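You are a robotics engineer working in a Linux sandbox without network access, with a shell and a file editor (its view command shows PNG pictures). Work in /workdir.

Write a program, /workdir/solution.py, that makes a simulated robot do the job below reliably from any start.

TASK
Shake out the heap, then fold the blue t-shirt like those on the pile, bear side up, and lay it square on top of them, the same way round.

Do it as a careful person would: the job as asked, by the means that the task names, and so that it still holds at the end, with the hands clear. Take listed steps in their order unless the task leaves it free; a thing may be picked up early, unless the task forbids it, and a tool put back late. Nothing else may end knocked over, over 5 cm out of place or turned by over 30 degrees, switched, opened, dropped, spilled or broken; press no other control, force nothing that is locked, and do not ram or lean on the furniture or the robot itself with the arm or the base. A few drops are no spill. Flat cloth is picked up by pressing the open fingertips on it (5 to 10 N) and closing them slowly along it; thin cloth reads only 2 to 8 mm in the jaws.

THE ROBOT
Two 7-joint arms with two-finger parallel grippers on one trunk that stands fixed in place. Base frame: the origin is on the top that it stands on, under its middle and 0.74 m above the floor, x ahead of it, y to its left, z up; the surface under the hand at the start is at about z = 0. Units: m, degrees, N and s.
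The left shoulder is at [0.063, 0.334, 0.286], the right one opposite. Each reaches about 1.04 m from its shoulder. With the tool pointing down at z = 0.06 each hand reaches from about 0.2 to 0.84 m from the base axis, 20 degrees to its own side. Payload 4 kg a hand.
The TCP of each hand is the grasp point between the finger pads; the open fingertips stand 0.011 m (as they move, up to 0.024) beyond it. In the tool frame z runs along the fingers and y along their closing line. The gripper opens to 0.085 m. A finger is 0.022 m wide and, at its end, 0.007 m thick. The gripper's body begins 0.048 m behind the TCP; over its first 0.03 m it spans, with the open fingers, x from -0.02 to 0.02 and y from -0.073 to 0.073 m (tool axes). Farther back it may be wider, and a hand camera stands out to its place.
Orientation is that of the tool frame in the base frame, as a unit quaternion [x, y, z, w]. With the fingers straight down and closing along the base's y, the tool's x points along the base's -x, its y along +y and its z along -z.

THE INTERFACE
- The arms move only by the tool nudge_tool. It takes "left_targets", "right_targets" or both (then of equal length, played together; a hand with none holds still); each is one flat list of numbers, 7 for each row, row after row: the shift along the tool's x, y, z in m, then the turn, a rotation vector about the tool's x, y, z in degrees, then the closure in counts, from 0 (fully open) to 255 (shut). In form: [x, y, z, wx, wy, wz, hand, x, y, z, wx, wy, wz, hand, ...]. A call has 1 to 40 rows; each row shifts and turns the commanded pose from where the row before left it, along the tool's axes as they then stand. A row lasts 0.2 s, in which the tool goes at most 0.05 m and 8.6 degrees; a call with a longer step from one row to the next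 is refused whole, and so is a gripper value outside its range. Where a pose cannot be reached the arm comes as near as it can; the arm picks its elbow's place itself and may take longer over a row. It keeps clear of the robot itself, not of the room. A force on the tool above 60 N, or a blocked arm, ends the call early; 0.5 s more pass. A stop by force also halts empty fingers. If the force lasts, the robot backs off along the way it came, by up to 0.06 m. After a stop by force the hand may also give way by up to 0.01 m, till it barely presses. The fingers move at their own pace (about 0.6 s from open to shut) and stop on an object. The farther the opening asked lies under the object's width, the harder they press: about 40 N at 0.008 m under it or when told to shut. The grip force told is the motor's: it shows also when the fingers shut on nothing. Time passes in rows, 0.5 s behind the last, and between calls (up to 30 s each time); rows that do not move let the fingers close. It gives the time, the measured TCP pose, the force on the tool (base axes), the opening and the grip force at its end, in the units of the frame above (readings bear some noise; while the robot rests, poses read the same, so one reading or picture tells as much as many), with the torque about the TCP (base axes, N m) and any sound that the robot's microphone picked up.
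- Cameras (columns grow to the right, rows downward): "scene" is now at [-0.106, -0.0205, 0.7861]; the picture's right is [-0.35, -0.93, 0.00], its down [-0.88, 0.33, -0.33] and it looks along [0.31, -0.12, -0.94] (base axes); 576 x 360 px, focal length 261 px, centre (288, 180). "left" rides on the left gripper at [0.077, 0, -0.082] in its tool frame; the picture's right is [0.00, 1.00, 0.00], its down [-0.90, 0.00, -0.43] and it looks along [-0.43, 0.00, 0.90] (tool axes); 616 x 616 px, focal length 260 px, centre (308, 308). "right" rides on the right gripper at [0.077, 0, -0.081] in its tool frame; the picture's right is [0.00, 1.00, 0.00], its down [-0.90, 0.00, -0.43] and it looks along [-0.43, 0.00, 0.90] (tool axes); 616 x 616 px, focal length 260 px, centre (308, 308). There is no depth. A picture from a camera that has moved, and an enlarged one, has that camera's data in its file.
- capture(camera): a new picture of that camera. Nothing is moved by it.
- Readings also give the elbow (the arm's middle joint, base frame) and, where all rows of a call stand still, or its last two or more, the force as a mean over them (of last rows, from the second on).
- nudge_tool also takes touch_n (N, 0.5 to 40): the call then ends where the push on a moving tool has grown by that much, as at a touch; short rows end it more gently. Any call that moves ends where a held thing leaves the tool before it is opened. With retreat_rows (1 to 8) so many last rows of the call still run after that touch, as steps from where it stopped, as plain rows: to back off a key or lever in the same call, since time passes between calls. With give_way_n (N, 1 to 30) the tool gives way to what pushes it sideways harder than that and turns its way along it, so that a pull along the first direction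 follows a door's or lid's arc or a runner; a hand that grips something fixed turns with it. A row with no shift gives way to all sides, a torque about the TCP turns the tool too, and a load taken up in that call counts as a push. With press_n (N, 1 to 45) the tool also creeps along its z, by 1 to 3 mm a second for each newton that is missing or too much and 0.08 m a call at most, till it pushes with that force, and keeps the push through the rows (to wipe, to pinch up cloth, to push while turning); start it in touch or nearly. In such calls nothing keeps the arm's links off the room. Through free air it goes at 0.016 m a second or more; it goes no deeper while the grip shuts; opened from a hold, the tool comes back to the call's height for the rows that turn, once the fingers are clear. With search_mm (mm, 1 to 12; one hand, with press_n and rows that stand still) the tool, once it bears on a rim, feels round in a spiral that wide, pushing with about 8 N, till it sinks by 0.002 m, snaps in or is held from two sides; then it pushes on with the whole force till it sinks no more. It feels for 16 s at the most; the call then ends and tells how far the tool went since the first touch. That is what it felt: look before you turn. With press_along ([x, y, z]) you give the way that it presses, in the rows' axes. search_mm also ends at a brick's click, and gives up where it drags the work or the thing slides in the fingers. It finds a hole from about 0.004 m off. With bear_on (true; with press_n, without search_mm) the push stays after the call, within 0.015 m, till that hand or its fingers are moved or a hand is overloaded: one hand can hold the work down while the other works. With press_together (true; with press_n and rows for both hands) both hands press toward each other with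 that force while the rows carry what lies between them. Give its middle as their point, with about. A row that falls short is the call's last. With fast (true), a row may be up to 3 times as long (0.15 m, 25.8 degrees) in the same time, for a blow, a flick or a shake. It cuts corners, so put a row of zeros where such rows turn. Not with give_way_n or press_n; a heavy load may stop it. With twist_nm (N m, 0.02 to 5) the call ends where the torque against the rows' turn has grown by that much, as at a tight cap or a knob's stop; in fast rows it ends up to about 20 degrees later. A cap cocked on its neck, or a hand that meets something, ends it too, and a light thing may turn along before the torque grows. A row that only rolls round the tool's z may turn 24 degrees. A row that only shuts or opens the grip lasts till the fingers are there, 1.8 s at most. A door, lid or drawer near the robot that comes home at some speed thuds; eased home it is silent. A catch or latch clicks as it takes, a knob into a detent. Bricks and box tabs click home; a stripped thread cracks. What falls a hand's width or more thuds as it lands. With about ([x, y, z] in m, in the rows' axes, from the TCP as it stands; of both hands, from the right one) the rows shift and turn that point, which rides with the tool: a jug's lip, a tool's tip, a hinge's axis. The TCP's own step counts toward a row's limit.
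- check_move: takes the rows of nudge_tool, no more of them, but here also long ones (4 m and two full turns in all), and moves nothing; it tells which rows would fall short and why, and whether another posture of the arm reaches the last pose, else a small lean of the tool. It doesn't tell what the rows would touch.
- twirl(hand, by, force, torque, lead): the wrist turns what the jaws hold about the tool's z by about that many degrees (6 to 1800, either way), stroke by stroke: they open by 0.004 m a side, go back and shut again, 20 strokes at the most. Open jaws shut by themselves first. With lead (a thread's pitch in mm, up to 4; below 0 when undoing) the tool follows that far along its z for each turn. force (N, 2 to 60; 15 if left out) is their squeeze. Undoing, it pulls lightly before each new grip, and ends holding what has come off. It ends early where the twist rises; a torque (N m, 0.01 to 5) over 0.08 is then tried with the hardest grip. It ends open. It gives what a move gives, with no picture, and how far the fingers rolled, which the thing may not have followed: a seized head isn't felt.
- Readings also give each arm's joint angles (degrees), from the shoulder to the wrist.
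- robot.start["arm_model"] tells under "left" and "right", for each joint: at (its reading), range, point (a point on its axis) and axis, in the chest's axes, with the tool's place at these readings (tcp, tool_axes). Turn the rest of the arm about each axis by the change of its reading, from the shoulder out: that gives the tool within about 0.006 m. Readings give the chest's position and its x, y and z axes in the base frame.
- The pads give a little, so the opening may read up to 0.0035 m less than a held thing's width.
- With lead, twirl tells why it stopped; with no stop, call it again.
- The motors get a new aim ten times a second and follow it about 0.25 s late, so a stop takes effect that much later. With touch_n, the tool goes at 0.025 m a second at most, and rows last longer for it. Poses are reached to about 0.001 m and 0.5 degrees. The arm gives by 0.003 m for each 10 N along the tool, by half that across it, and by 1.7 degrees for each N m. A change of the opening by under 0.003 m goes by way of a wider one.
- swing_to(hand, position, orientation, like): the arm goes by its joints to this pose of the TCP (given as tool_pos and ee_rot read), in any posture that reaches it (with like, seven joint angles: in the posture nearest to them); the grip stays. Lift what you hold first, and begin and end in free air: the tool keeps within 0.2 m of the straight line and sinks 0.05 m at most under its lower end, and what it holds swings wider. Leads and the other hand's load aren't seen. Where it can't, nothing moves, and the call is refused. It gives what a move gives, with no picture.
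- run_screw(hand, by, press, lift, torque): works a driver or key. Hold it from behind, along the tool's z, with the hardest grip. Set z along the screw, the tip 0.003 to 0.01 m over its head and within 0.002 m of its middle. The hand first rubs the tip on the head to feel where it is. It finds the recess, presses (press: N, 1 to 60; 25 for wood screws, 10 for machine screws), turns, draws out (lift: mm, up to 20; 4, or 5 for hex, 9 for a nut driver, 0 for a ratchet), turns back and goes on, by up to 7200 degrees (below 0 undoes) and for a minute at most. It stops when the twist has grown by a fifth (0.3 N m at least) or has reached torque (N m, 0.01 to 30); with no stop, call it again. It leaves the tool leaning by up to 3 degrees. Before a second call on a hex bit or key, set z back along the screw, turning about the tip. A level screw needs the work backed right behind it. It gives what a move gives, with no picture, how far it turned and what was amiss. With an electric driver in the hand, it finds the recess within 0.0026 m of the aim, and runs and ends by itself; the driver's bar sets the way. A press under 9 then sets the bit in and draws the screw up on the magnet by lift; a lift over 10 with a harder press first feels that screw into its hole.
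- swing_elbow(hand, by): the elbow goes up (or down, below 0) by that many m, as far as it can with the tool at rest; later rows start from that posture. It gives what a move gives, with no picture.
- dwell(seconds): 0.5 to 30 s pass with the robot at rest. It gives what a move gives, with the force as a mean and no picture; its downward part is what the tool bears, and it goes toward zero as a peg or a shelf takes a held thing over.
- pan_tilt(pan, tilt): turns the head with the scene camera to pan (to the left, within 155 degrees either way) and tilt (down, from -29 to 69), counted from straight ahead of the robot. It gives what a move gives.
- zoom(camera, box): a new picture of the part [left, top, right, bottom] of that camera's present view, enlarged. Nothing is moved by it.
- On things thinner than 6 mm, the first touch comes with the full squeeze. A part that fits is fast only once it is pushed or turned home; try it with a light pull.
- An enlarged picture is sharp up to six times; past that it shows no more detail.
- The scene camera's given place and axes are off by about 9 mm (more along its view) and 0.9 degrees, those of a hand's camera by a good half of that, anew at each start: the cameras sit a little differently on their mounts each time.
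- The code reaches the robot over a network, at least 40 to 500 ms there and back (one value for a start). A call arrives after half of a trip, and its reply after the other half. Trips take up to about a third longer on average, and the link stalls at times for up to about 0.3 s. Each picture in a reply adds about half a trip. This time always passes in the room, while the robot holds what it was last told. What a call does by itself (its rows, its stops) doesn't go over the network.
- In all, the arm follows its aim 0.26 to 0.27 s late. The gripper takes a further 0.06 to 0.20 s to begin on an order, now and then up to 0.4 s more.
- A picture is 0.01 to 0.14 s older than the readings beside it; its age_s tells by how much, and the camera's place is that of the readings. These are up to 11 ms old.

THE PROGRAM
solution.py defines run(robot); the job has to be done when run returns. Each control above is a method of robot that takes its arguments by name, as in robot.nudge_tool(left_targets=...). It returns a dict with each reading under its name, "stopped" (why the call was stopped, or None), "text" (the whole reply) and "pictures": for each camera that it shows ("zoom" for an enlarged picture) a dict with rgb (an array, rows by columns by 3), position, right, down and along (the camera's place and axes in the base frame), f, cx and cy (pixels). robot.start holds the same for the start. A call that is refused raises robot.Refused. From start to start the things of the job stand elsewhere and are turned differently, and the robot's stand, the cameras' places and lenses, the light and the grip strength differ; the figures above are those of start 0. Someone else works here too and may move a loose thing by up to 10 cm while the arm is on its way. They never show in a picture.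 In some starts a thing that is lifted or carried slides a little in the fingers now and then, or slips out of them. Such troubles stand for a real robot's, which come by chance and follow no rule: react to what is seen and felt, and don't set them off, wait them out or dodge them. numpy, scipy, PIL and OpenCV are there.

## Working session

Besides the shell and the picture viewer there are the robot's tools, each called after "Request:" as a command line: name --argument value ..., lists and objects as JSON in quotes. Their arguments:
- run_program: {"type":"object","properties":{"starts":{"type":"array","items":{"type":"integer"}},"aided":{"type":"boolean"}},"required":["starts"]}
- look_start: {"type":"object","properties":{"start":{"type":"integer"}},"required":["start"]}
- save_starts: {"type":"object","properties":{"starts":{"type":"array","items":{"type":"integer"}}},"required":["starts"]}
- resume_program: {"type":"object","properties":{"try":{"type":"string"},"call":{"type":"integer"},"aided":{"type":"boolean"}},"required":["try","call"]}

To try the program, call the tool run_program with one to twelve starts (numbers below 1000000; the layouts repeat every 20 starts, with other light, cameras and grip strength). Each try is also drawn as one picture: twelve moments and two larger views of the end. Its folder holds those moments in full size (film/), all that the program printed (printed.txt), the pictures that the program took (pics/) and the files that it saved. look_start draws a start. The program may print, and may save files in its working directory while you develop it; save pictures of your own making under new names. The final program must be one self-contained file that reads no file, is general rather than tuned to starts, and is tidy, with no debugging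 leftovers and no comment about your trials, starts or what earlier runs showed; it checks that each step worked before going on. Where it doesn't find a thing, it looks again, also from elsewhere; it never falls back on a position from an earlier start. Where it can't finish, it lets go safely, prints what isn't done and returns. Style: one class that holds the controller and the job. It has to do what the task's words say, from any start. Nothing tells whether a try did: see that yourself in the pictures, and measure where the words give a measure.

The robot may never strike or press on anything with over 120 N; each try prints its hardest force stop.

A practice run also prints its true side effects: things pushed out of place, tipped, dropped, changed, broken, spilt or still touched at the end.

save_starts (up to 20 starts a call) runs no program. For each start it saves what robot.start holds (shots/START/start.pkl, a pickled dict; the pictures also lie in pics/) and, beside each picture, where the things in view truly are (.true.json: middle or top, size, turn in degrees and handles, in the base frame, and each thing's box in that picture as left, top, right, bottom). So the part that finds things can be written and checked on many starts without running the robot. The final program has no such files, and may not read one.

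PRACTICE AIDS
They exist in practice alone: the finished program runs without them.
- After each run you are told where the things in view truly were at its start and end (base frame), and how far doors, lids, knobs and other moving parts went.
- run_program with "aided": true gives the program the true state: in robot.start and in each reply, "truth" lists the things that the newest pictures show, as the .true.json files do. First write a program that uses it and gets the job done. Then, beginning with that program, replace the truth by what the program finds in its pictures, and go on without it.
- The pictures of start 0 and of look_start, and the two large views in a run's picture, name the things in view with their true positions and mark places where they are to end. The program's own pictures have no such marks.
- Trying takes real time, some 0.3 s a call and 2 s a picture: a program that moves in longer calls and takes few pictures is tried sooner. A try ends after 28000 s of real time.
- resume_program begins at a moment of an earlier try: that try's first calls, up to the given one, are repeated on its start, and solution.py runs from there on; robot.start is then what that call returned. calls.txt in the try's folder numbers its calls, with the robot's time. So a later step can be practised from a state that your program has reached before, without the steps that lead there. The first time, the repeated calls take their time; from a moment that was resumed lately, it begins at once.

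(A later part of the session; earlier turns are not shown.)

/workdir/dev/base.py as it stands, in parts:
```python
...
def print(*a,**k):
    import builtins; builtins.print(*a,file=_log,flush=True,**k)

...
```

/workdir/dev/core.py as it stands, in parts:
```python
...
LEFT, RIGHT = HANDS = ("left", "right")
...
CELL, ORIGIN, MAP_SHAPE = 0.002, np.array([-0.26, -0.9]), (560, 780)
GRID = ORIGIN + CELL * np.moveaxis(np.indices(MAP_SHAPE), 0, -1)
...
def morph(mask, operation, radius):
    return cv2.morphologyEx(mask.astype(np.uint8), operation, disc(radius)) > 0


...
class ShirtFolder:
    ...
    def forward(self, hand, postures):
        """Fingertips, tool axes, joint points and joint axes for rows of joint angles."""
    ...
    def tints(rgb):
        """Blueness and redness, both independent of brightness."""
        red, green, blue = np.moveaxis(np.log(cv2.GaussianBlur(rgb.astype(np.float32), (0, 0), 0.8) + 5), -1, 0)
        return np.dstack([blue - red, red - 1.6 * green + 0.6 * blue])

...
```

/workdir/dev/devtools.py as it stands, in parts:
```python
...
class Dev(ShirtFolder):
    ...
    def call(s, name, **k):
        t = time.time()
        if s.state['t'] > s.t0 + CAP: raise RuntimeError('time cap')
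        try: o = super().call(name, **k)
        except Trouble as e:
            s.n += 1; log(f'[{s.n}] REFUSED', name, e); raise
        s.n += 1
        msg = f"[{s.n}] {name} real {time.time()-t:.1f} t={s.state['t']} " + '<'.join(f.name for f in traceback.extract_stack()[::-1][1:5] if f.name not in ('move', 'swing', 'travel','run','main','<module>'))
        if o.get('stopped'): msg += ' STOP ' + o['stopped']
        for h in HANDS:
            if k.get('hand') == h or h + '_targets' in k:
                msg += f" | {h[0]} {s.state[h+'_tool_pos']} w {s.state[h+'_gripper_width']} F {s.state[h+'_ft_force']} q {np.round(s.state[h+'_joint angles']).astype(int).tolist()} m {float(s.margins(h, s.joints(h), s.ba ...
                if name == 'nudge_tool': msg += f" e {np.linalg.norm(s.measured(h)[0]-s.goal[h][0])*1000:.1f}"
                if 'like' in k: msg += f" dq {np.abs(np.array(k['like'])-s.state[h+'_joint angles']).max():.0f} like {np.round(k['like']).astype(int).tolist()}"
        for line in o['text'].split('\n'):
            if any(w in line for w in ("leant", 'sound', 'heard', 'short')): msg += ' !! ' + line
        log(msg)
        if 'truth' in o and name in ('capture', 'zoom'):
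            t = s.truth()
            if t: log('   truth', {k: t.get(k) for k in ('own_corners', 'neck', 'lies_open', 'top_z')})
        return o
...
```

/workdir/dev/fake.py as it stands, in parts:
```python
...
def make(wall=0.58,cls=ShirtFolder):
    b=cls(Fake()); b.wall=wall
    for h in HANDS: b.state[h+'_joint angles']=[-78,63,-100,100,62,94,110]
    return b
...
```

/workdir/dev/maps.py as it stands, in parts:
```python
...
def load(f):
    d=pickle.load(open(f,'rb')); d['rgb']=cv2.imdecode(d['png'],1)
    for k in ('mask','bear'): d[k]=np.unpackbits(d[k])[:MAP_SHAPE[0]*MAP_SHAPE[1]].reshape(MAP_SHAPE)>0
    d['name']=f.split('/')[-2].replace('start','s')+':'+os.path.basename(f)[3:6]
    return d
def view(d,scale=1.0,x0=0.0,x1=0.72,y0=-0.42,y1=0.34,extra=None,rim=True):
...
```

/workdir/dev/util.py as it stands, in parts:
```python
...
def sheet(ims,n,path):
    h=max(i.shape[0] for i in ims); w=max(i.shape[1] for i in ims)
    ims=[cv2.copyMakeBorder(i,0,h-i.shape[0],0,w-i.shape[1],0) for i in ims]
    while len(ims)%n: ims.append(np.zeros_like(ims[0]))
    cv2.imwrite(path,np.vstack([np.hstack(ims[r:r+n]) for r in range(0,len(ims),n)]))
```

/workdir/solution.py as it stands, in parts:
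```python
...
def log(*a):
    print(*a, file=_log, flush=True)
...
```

View /workdir/pics/b.png

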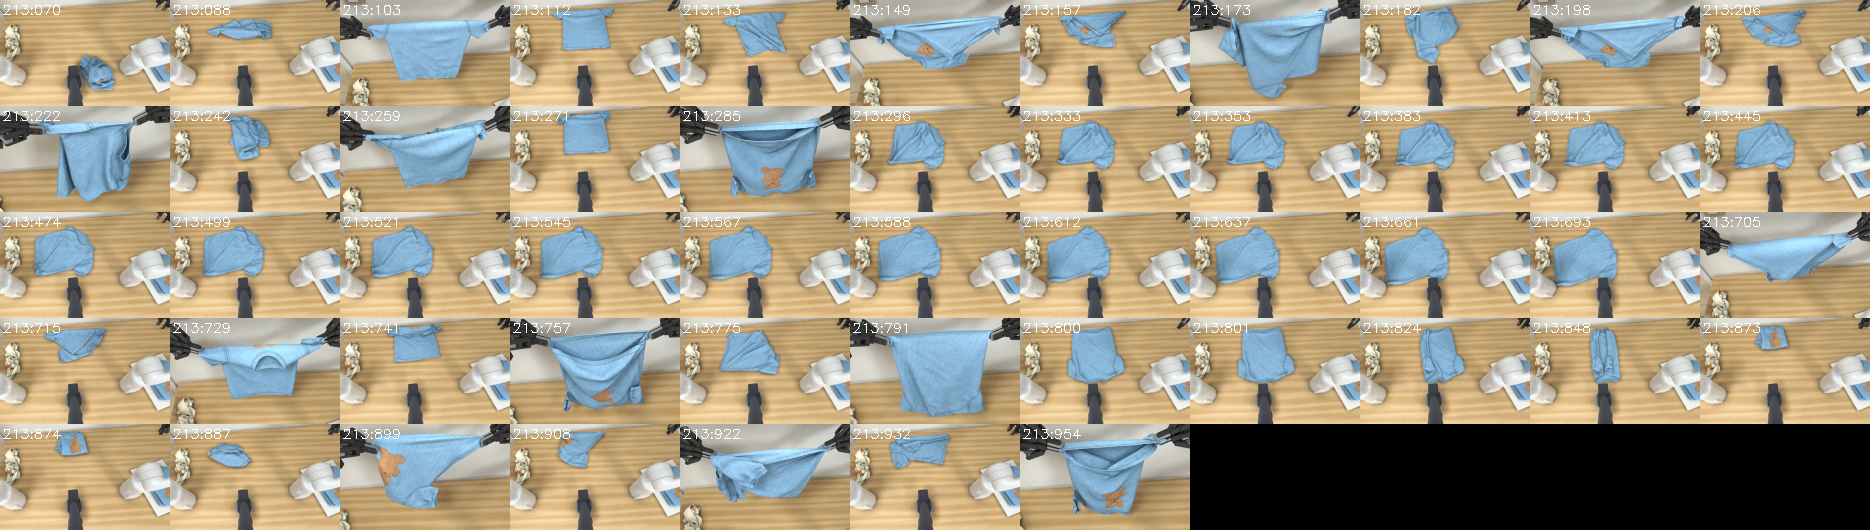

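View /workdir/pics/a.png

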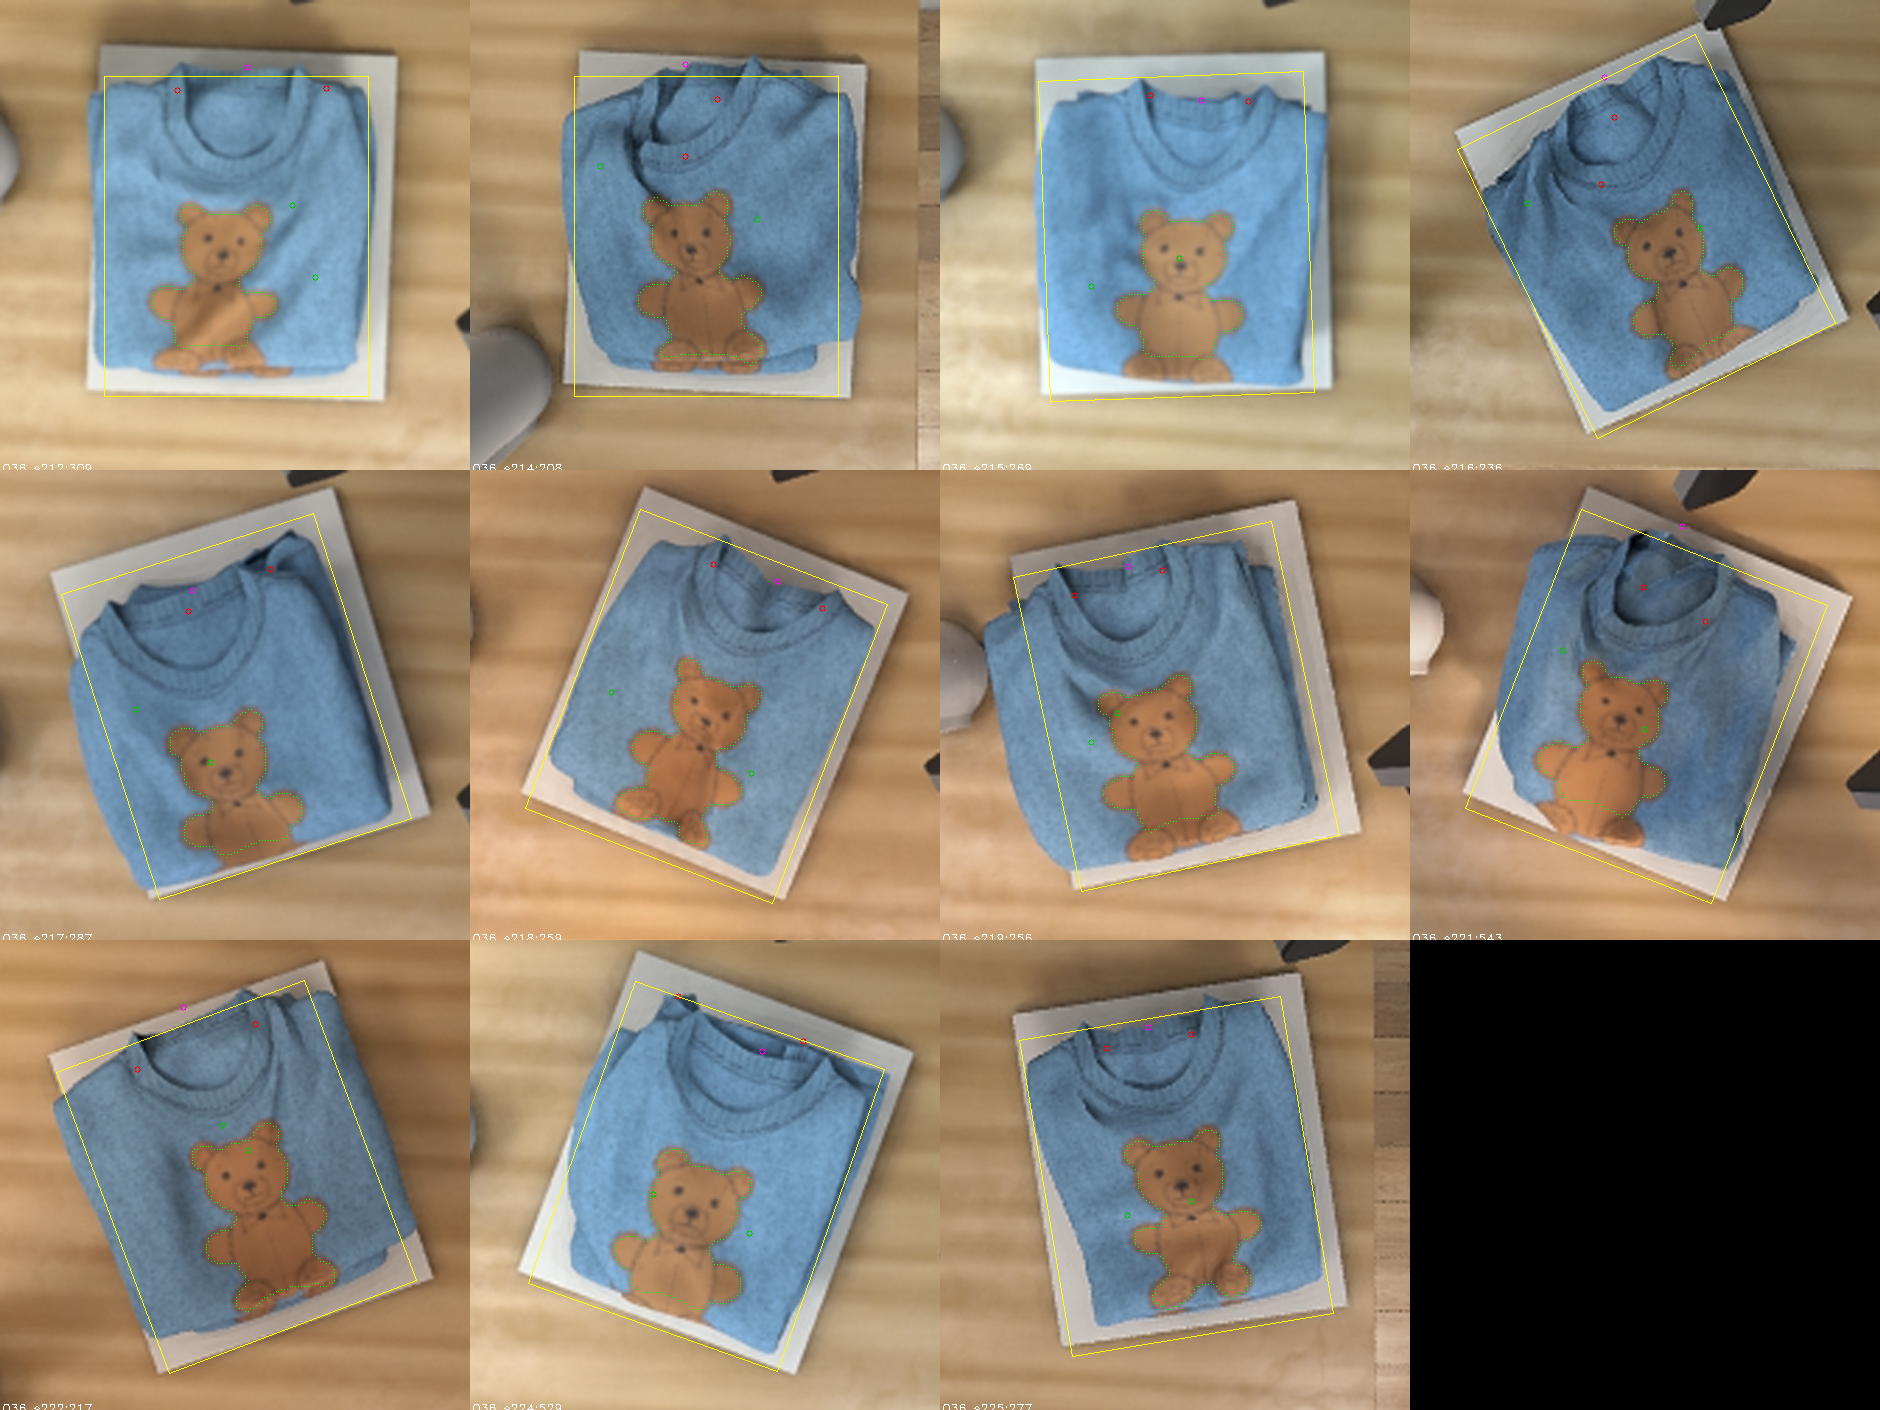

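```bash
cd /workdir && grep 'NOTE calib' runs/036_start213/log.txt; awk '/^\[25[0-9]\]/{p=1} /^\[460\]/{p=0} p' runs/036_start213/log.txt | grep 'NOTE\|nudge.* pinch' | sed -E 's/ real [0-9.]+//; s/ q \[[^]]*\]//g; s/ m [-0-9.]+//g; s/nudge_tool //; s/pinch<shake_out<first_with_room//' | cut -c1-200 | head -50; echo; awk '/^\[21[6-9]\]/{p=1} /^\[298\]/{p=0} p' runs/036_start221/log.txt | grep 'NOTE sides\|nudge.*fold\|plan room' | sed -E 's/ real [0-9.]+//; s/nudge_tool //; s/; the commanded pose is now the measured one//' | cut -c1-330 | head -24
```

```text
   NOTE calibration [-0.006  0.001  0.011  0.002 -0.015  0.007] [-0.054 -0.104  0.081 -0.281 -0.196  0.351  0.384  0.029 -0.295  0.002]
   NOTE spread True 0.106024 0.370855829907647
[272] t=642.8  | l [0.1859, 0.1908, 0.029] w 0.0382 F [0.3, 0.9, 0.0] e 1.3 | r [0.4651, 0.1685, 0.0338] w 0.0384 F [0.0, -0.6, 1.2] e 1.2
[273] t=650.6  | l [0.1868, 0.1945, 0.0276] w 0.0066 F [2.2, -0.7, 8.2] e 5.1 | r [0.4641, 0.1736, 0.0279] w 0.0001 F [-3.0, -1.5, 6.4] e 7.8
[274] t=652.4  | r [0.4655, 0.1658, 0.0293] w 0.0388 F [0.7, 0.5, 0.6] e 3.8
[275] t=655.9  | r [0.4655, 0.1702, 0.0263] w 0.0002 F [-3.0, -2.3, 8.3] e 7.2
   NOTE trouble the right hand caught no cloth
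   NOTE spread True 0.107684 0.3722072549812761
[295] t=697.7  | l [0.4154, 0.2077, 0.0342] w 0.0384 F [0.4, -0.4, 1.2] e 0.8 | r [0.477, -0.0706, 0.0356] w 0.0389 F [-0.1, 0.1, 0.7] e 0.7
[296] t=705.5  | l [0.4162, 0.206, 0.0258] w 0.0002 F [-0.7, 2.4, 5.7] e 8.8 | r [0.4773, -0.0708, 0.024] w 0.0 F [-2.2, -1.8, 5.0] e 11.0
[297] t=708.2  | l [0.4155, 0.2065, 0.0343] w 0.039 F [0.5, 0.2, 1.2] e 0.9 | r [0.4771, -0.0698, 0.0321] w 0.0389 F [0.1, 0.3, 0.3] e 3.1
[298] t=716.0  | l [0.4166, 0.2052, 0.0255] w 0.0 F [-1.1, 1.2, 10.1] e 9.3 | r [0.4755, -0.0693, 0.0242] w 0.0 F [-3.2, -0.1, 9.8] e 10.9
   NOTE trouble the left hand caught no cloth
   NOTE spread True 0.10949199999999999 0.3860338074676304
[319] t=758.4  | l [0.1744, 0.1857, 0.03] w 0.039 F [-1.2, 0.6, 0.1] e 1.2 | r [0.4548, 0.1735, 0.0336] w 0.0385 F [0.3, -1.1, 0.5] e 1.7
[320] t=766.8  | l [0.1759, 0.19, 0.0274] w 0.0034 F [1.7, -0.9, 8.9] e 5.6 | r [0.4538, 0.1787, 0.029] w 0.0001 F [-2.9, 1.0, 6.8] e 7.9
[321] t=768.6  | r [0.4568, 0.1703, 0.029] w 0.0385 F [0.6, -0.6, 0.1] e 4.3
[322] t=772.1  | r [0.4592, 0.1735, 0.0264] w 0.0 F [1.6, -2.1, 7.5] e 7.9
   NOTE trouble the right hand caught no cloth
   NOTE spread True 0.110716 0.39230488175807765
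[347] t=827.1  | l [0.1688, 0.2122, 0.028] w 0.0384 F [-0.7, -0.4, 1.1] e 0.8 | r [0.448, 0.1933, 0.0334] w 0.0391 F [-0.5, 0.4, -0.3] e 0.5
[348] t=839.9  | l [0.1696, 0.2173, 0.0267] w 0.0039 F [2.3, 0.2, 8.4] e 5.9 | r [0.4495, 0.197, 0.0262] w 0.0 F [1.9, -0.9, 5.1] e 8.3
[349] t=841.9  | r [0.4469, 0.1918, 0.0301] w 0.0379 F [-0.4, 0.5, 0.5] e 3.4
[350] t=844.3  | r [0.4469, 0.1971, 0.0273] w 0.0 F [-2.2, 0.6, 8.2] e 7.6
   NOTE trouble the right hand caught no cloth
   NOTE spread True 0.114824 0.399943409401306
[377] t=903.5  | l [0.1668, 0.209, 0.0282] w 0.0389 F [-0.2, 0.2, 0.2] e 0.5 | r [0.4477, 0.1953, 0.0343] w 0.0388 F [0.3, 0.1, -0.2] e 1.0
[378] t=911.5  | l [0.1683, 0.2129, 0.0265] w 0.0052 F [1.7, 0.3, 7.3] e 4.5 | r [0.4459, 0.2001, 0.0282] w 0.0 F [-4.2, 0.5, 6.4] e 7.1
[379] t=913.5  | r [0.45, 0.1915, 0.0291] w 0.0387 F [0.5, -0.7, -0.6] e 4.8
[380] t=916.7  | r [0.4514, 0.1969, 0.0261] w 0.0002 F [0.3, -1.8, 8.9] e 8.7
   NOTE trouble the right hand caught no cloth
   NOTE spread True 0.11688 0.40631823568746367
[404] t=970.4  | l [0.1667, 0.2183, 0.032] w 0.0389 F [1.2, 1.1, 1.1] e 1.5 | r [0.4353, 0.2064, 0.0362] w 0.0387 F [0.1, -0.9, 0.2] e 1.3
[405] t=978.9  | l [0.1635, 0.2169, 0.0281] w 0.0052 F [-0.4, -0.7, 7.4] e 5.8 | r [0.4358, 0.2076, 0.0248] w 0.0 F [-0.8, -0.8, 6.5] e 10.2
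[406] t=980.7  | r [0.4346, 0.2065, 0.0314] w 0.0389 F [-0.2, -1.1, 0.7] e 3.8
[407] t=983.9  | r [0.4351, 0.2059, 0.0253] w 0.0006 F [0.1, -2.4, 9.4] e 9.7
   NOTE trouble the right hand caught no cloth
   NOTE spread True 0.12357599999999999 0.4141782425590428
[431] t=1038.1  | l [0.4189, 0.2571, 0.0345] w 0.0388 F [-0.2, 0.1, 0.1] e 0.7 | r [0.1428, 0.2162, 0.03] w 0.0389 F [0.1, 0.3, 0.2] e 0.8
[432] t=1047.2  | l [0.4187, 0.256, 0.0258] w 0.0002 F [-1.9, -1.0, 5.3] e 9.2 | r [0.1429, 0.2225, 0.0275] w 0.0047 F [1.2, -0.4, 6.5] e 6.9
[433] t=1049.1  | l [0.4186, 0.2584, 0.0325] w 0.0382 F [0.0, 0.2, -0.2] e 2.8
[434] t=1056.3  | l [0.419, 0.2571, 0.0263] w 0.0001 F [-1.2, 0.2, 9.7] e 8.6
   NOTE trouble the left hand caught no cloth
   NOTE spread True 0.126408 0.4217651481296131
[454] t=1099.0  | l [0.4208, 0.2547, 0.0345] w 0.0388 F [0.2, 0.3, -0.2] e 0.9 | r [0.1437, 0.2205, 0.0309] w 0.0384 F [1.0, 0.3, -0.3] e 1.8
[455] t=1103.0  | l [0.4206, 0.2533, 0.0266] w 0.0004 F [-1.5, 0.9, 6.8] e 8.4 | r [0.1447, 0.2271, 0.027] w 0.0039 F [2.3, 0.9, 6.8] e 9.1
[456] t=1104.8  | l [0.4233, 0.2536, 0.0331] w 0.0388 F [0.4, 0.0, 0.3] e 2.6
[457] t=1107.4  | l [0.4232, 0.2528, 0.0249] w 0.0001 F [-1.6, -0.8, 7.7] e 10.2
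   NOTE trouble the left hand caught no cloth

[216] t=480.1 smooth_off<fold<first_with_room | l [0.1923, 0.0193, 0.0414] w 0.0165 F [0.2, 0.3, -0.6] q [14, 53, -66, 132, 79, 38, -133] m 0.016 e 2.5 | r [0.4987, -0.0625, 0.0369] w 0.017 F [-0.1, 0.5, -0.4] q [-28, 88, -84, 124, 122, 55, 70] m 0.028 e 2.5
   plan room 0.019 under way True lean 23 cpu 0.04
[217] t=481.5 smooth_off<fold<first_with_room | l [0.2013, 0.0185, 0.1367] w 0.0165 F [0.9, -0.1, 0.9] q [-4, 66, -89, 115, 44, 62, -103] m 0.051 e 4.5 | r [0.4966, -0.0623, 0.1359] w 0.017 F [0.4, 0.7, 0.1] q [-29, 76, -94, 123, 104, 56, 72] m 0.032 e 4.3
   NOTE sides 2 -0.018005305724189097 0.0006666789781816507 0.564276258113998
   plan room 0.002 under way False lean 36 cpu 0.57
   plan room 0.001 under way False lean 46 cpu 0.71
   plan room 0.010 under way False lean 42 cpu 0.60
   plan room 0.001 under way False lean 75 cpu 1.04
   plan room 0.001 under way False lean 47 cpu 0.64
   plan room 0.001 under way False lean 48 cpu 0.63
[236] t=526.1 pinch<take_edges<fold STOP stopped in row 5 (right hand): the arm was blocked (arm near the robot's body) | l [0.0328, 0.0826, 0.0696] w 0.0386 F [0.3, -0.3, 0.5] q [-20, 101, -64, 133, 40, 37, 86] m 0.012 e 51.1 | r [0.0267, -0.0795, 0.0727] w 0.0378 F [-0.8, -0.4, 0.7] q [-20, 106, -70, 134, 49, 41, 62] m 0.008 e
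[237] t=527.3 recover<fold_up<do_job | l [0.0327, 0.0826, 0.0695] w 0.0258 F [-0.4, -1.1, -0.3] q [-20, 101, -64, 133, 40, 37, 86] m 0.012 e 0.1 | r [0.0266, -0.0796, 0.0727] w 0.0251 F [1.1, 0.5, 0.3] q [-20, 106, -70, 134, 49, 41, 62] m 0.008 e 0.2
   plan room 0.008 under way True lean 9 cpu 0.03
[238] t=529.2 let_go<recover<fold_up | l [0.0311, 0.0823, 0.1679] w 0.0258 F [-0.3, -0.4, 0.7] q [-15, 93, -80, 133, 26, 44, 80] m 0.024 e 3.6 | r [0.0295, -0.0786, 0.171] w 0.0251 F [-0.2, -0.1, -0.7] q [-19, 105, -84, 133, 34, 47, 60] m 0.023 e 2.2
   NOTE sides 2 -0.017980207144587715 0.0006773432835147919 0.5642830145674758
   plan room 0.002 under way False lean 60 cpu 0.76
   plan room 0.001 under way False lean 68 cpu 0.81
   plan room 0.001 under way False lean 43 cpu 0.77
   plan room 0.010 under way False lean 55 cpu 0.45
   plan room 0.001 under way False lean 60 cpu 0.87
   plan room 0.001 under way False lean 60 cpu 0.79
[252] t=562.9 pinch<take_edges<fold STOP stopped in row 6 (right hand): the arm was blocked (arm near the robot's body) | l [0.0322, 0.083, 0.0653] w 0.0383 F [0.3, 0.3, 0.1] q [-19, 100, -64, 133, 41, 37, 87] m 0.011 e 46.1 | r [0.027, -0.0813, 0.0658] w 0.0379 F [-0.2, 0.7, 0.4] q [-19, 102, -64, 133, 42, 37, 66] m 0.013 e 47.
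[253] t=564.1 recover<fold_up<do_job | l [0.0321, 0.083, 0.0653] w 0.0255 F [-0.3, -0.2, -0.3] q [-19, 101, -64, 133, 42, 37, 87] m 0.011 e 0.1 | r [0.0269, -0.0813, 0.0657] w 0.025 F [0.2, -0.6, -0.8] q [-19, 102, -64, 133, 42, 37, 66] m 0.012 e 0.2
[254] t=566.2 let_go<recover<fold_up | l [0.0316, 0.0817, 0.1634] w 0.0255 F [-0.6, -0.2, 0.1] q [-18, 90, -80, 137, 30, 38, 80] m 0.011 e 2.4 | r [0.0265, -0.0809, 0.1658] w 0.0253 F [0.5, 0.6, -0.1] q [-18, 92, -80, 138, 30, 37, 58] m 0.011 e 0.6
```

```bash
cd /workdir && cat > dev/m8.py <<'E'
# maps with the places where the hands pinched after them: m8.py SCALE COLS TRY:from:to ...
import sys,re,json; sys.path.insert(0,'/workdir/dev')
from maps import *
from fake import *
b=make(); ims=[]
for a in sys.argv[3:]:
    d,lo,hi=a.split(':'); d='/workdir/runs/'+d; items=[]
    for l in open(d+'/log.txt'):
        m=re.match(r'\[(\d+)\]',l)
        if not m: continue
        n=int(m.group(1))
        if ' zoom' in l and '<look<' in l and os.path.exists(f'{d}/map{n:03d}.pkl'): items.append((n,[]))
        if items and 'nudge_tool' in l and ' pinch<' in l:
            for h,w,j in re.findall(r'\| ([lr]) .*? w (\S+) .*? q (\[.*?\])',l):
                p,T,_,_=b.forward(LEFT if h=='l' else RIGHT,np.radians([json.loads(j)])); items[-1][1].append((p[0],T[0][:,1],float(w)))
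    for n,P in items:
        if int(lo)<=n<=int(hi):
            def ex(im,px):
                for p,y,w in P:
                    if w>0.02: cv2.line(im,px(p-y*w/2),px(p+y*w/2),(255,255,255),1)
                    else: cv2.circle(im,px(p),2,(0,255,0) if w>0.0008 else (0,0,255),-1)
            ims.append(view(load(f'{d}/map{n:03d}.pkl'),float(sys.argv[1]),0.04,0.64,-0.3,0.36,rim=False,extra=ex))
util.sheet(ims,int(sys.argv[2]),'/workdir/pics/a.png')
E
python3 dev/m8.py 1.4 4 036_start213:250:450 036_start221:210:300
```

```text
(no output)
```

View /workdir/pics/a.png

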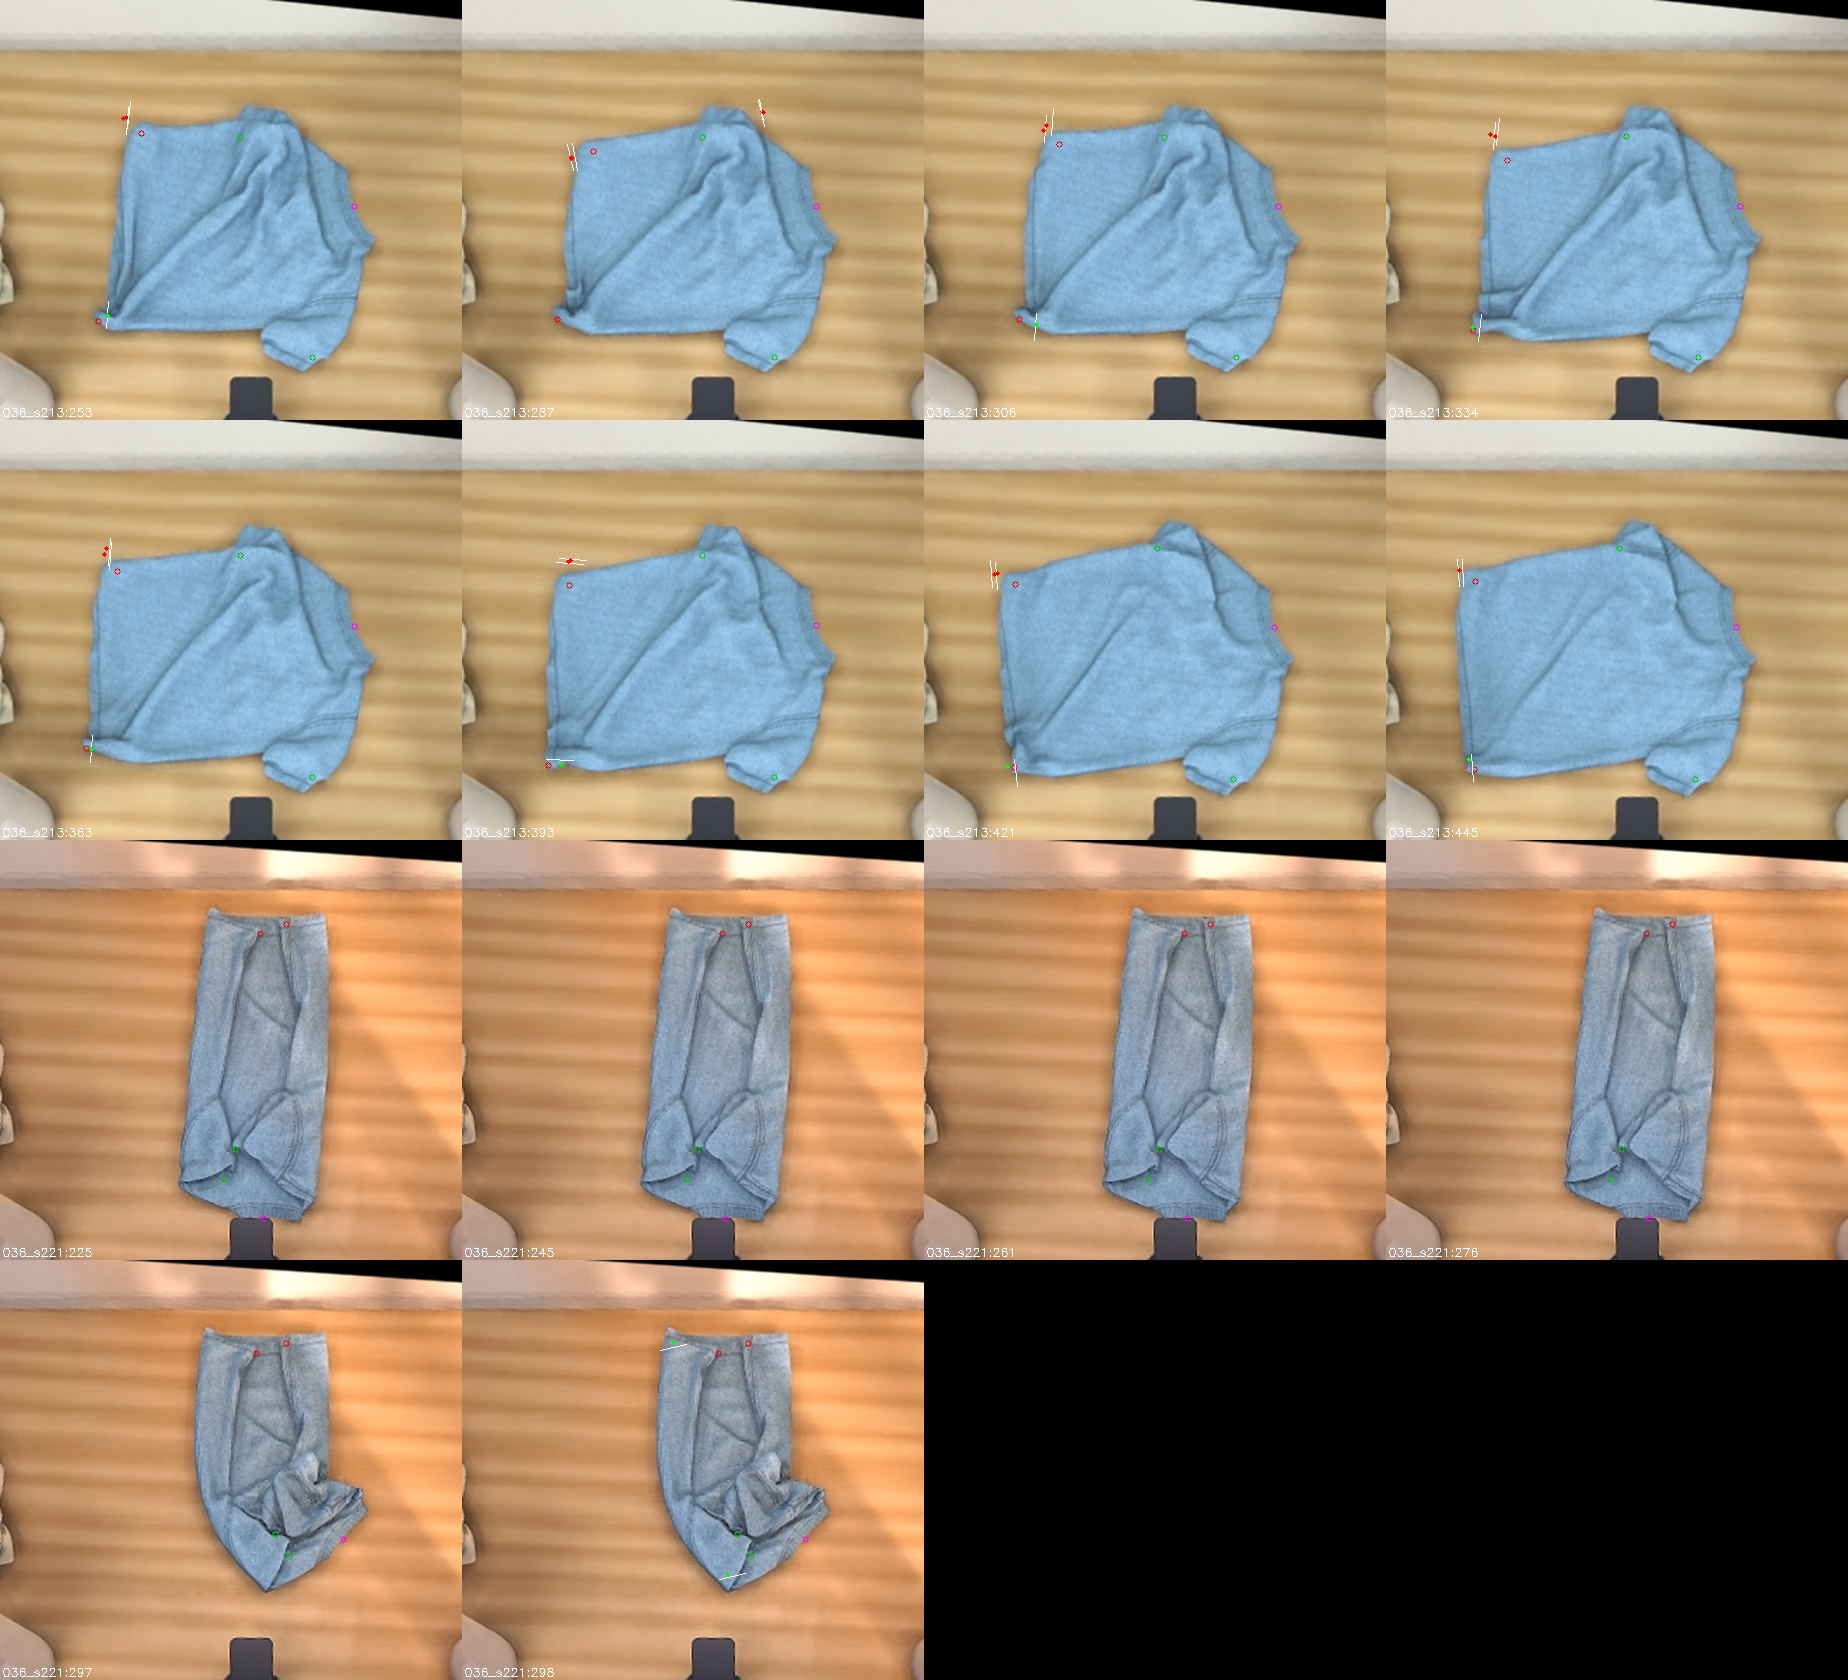

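```bash
cd /workdir && cat > /tmp/b10.py <<'E'
import sys,re,json; sys.path.insert(0,'/workdir/dev')
from maps import *
from fake import *
b=make(); ims=[]
def cell(x,y): return tuple(((np.array([x,y])-ORIGIN)/CELL).round().astype(int))
for d in [d for r in ('023','024','036') for d in sorted(glob.glob(f'/workdir/runs/{r}_start*'))]:
    ns=[int(re.match(r'\[(\d+)\]',l).group(1)) for l in open(d+'/log.txt') if ' zoom' in l and '<look<' in l]
    n=[int(re.match(r'\[(\d+)\]',l).group(1)) for l in open(d+'/log.txt') if ' zoom' in l and 'look<fold_up' in l][0]
    D=load(f'{d}/map{n:03d}.pkl'); bl=b.tints(D['rgb'])[...,0]-D['wood'][0]; g=cv2.GaussianBlur(D['rgb'][...,2].astype('f4'),(0,0),1)
    wood=np.median(g[(np.abs(bl)<0.15)&D['rgb'].all(-1)])
    X,Y=GRID[...,0],GRID[...,1]; post=(X>0.0)&(X<0.1)&(np.abs(Y)<0.02); sk=(X>D['wall']+0.006)&(X<D['wall']+0.03)&(np.abs(Y)<0.3)&D['rgb'].all(-1); base=(np.hypot(X-0.06,Y+0.33)<0.04)
    E=load(f'{d}/map{ns[0]:03d}.pkl'); ge=cv2.GaussianBlur(E['rgb'][...,2].astype('f4'),(0,0),1)
    print(d[-3:],'wood %.2f'%D['wood'][0],'post bl',np.percentile(bl[post],[50,95]).round(2),'val',(np.percentile(g[post],[50,95])/wood).round(2),'| skirt',np.percentile(bl[sk],[50,99]).round(2),'| base',np.percentile(bl[base],99).round(2),'| shirt bl',np.percentile(bl[morph(D['mask'],cv2.MORPH_ERODE,3)],[2,50]).round(2),'heap val',(np.percentile(ge[E['mask']],[10,50])/wood).round(2))
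    if d[-3:] in('221','126','101'):
        for k in (ns[0],225 if '221' in d else n):
            D=load(f'{d}/map{k:03d}.pkl'); ims.append(view(D,1.0,-0.15,0.66,-0.55,0.42))
util.sheet(ims[::2]+ims[1::2],3,'/workdir/pics/a.png')
E
python3 /tmp/b10.py | sort -k3 -n | awk 'NR<8 || NR%4==0'
```

```text
221 wood -0.78 post bl [0.83 0.85] val [0.83 0.95] | skirt [0.38 0.69] | base 0.59 | shirt bl [0.83 1.  ] heap val [0.73 1.44]
100 wood -0.69 post bl [0.77 0.81] val [0.73 0.93] | skirt [0.55 0.65] | base 0.68 | shirt bl [0.88 0.96] heap val [0.73 2.03]
104 wood -0.69 post bl [0.78 0.8 ] val [0.73 0.81] | skirt [0.42 0.69] | base 0.59 | shirt bl [0.9  0.95] heap val [1.1  1.53]
107 wood -0.69 post bl [0.66 0.68] val [0.76 0.83] | skirt [0.48 0.51] | base 0.53 | shirt bl [0.93 0.94] heap val [1.12 1.54]
126 wood -0.69 post bl [0.81 0.83] val [0.61 0.75] | skirt [0.38 0.58] | base 0.58 | shirt bl [0.83 0.93] heap val [0.99 1.41]
225 wood -0.64 post bl [0.69 0.73] val [0.74 0.83] | skirt [0.48 0.51] | base 0.54 | shirt bl [0.96 0.97] heap val [1.09 1.53]
101 wood -0.62 post bl [0.66 0.67] val [0.88 0.99] | skirt [0.45 0.52] | base 0.52 | shirt bl [0.88 0.92] heap val [1.16 1.63]
117 wood -0.62 post bl [0.68 0.7 ] val [0.69 0.78] | skirt [0.48 0.5 ] | base 0.53 | shirt bl [0.94 0.96] heap val [1.09 1.52]
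219 wood -0.60 post bl [0.67 0.68] val [0.66 0.79] | skirt [0.48 0.51] | base 0.52 | shirt bl [0.93 0.95] heap val [1.22 1.69]
105 wood -0.54 post bl [0.66 0.67] val [0.87 1.03] | skirt [0.45 0.47] | base 0.51 | shirt bl [0.9  0.92] heap val [1.12 1.57]
115 wood -0.53 post bl [0.7  0.72] val [0.78 0.85] | skirt [0.45 0.47] | base 0.52 | shirt bl [0.96 0.97] heap val [1.16 1.59]
139 wood -0.53 post bl [0.67 0.69] val [0.72 0.86] | skirt [0.43 0.45] | base 0.5 | shirt bl [0.91 0.93] heap val [1.2  1.65]
111 wood -0.51 post bl [0.71 0.72] val [0.7  0.83] | skirt [0.47 0.48] | base 0.52 | shirt bl [0.96 0.98] heap val [1.18 1.7 ]
133 wood -0.46 post bl [0.69 0.71] val [0.68 0.78] | skirt [0.48 0.49] | base 0.53 | shirt bl [0.95 0.96] heap val [1.07 1.51]
103 wood -0.41 post bl [0.71 0.72] val [0.64 0.79] | skirt [0.44 0.45] | base 0.5 | shirt bl [0.91 0.93] heap val [1.1  1.52]
```

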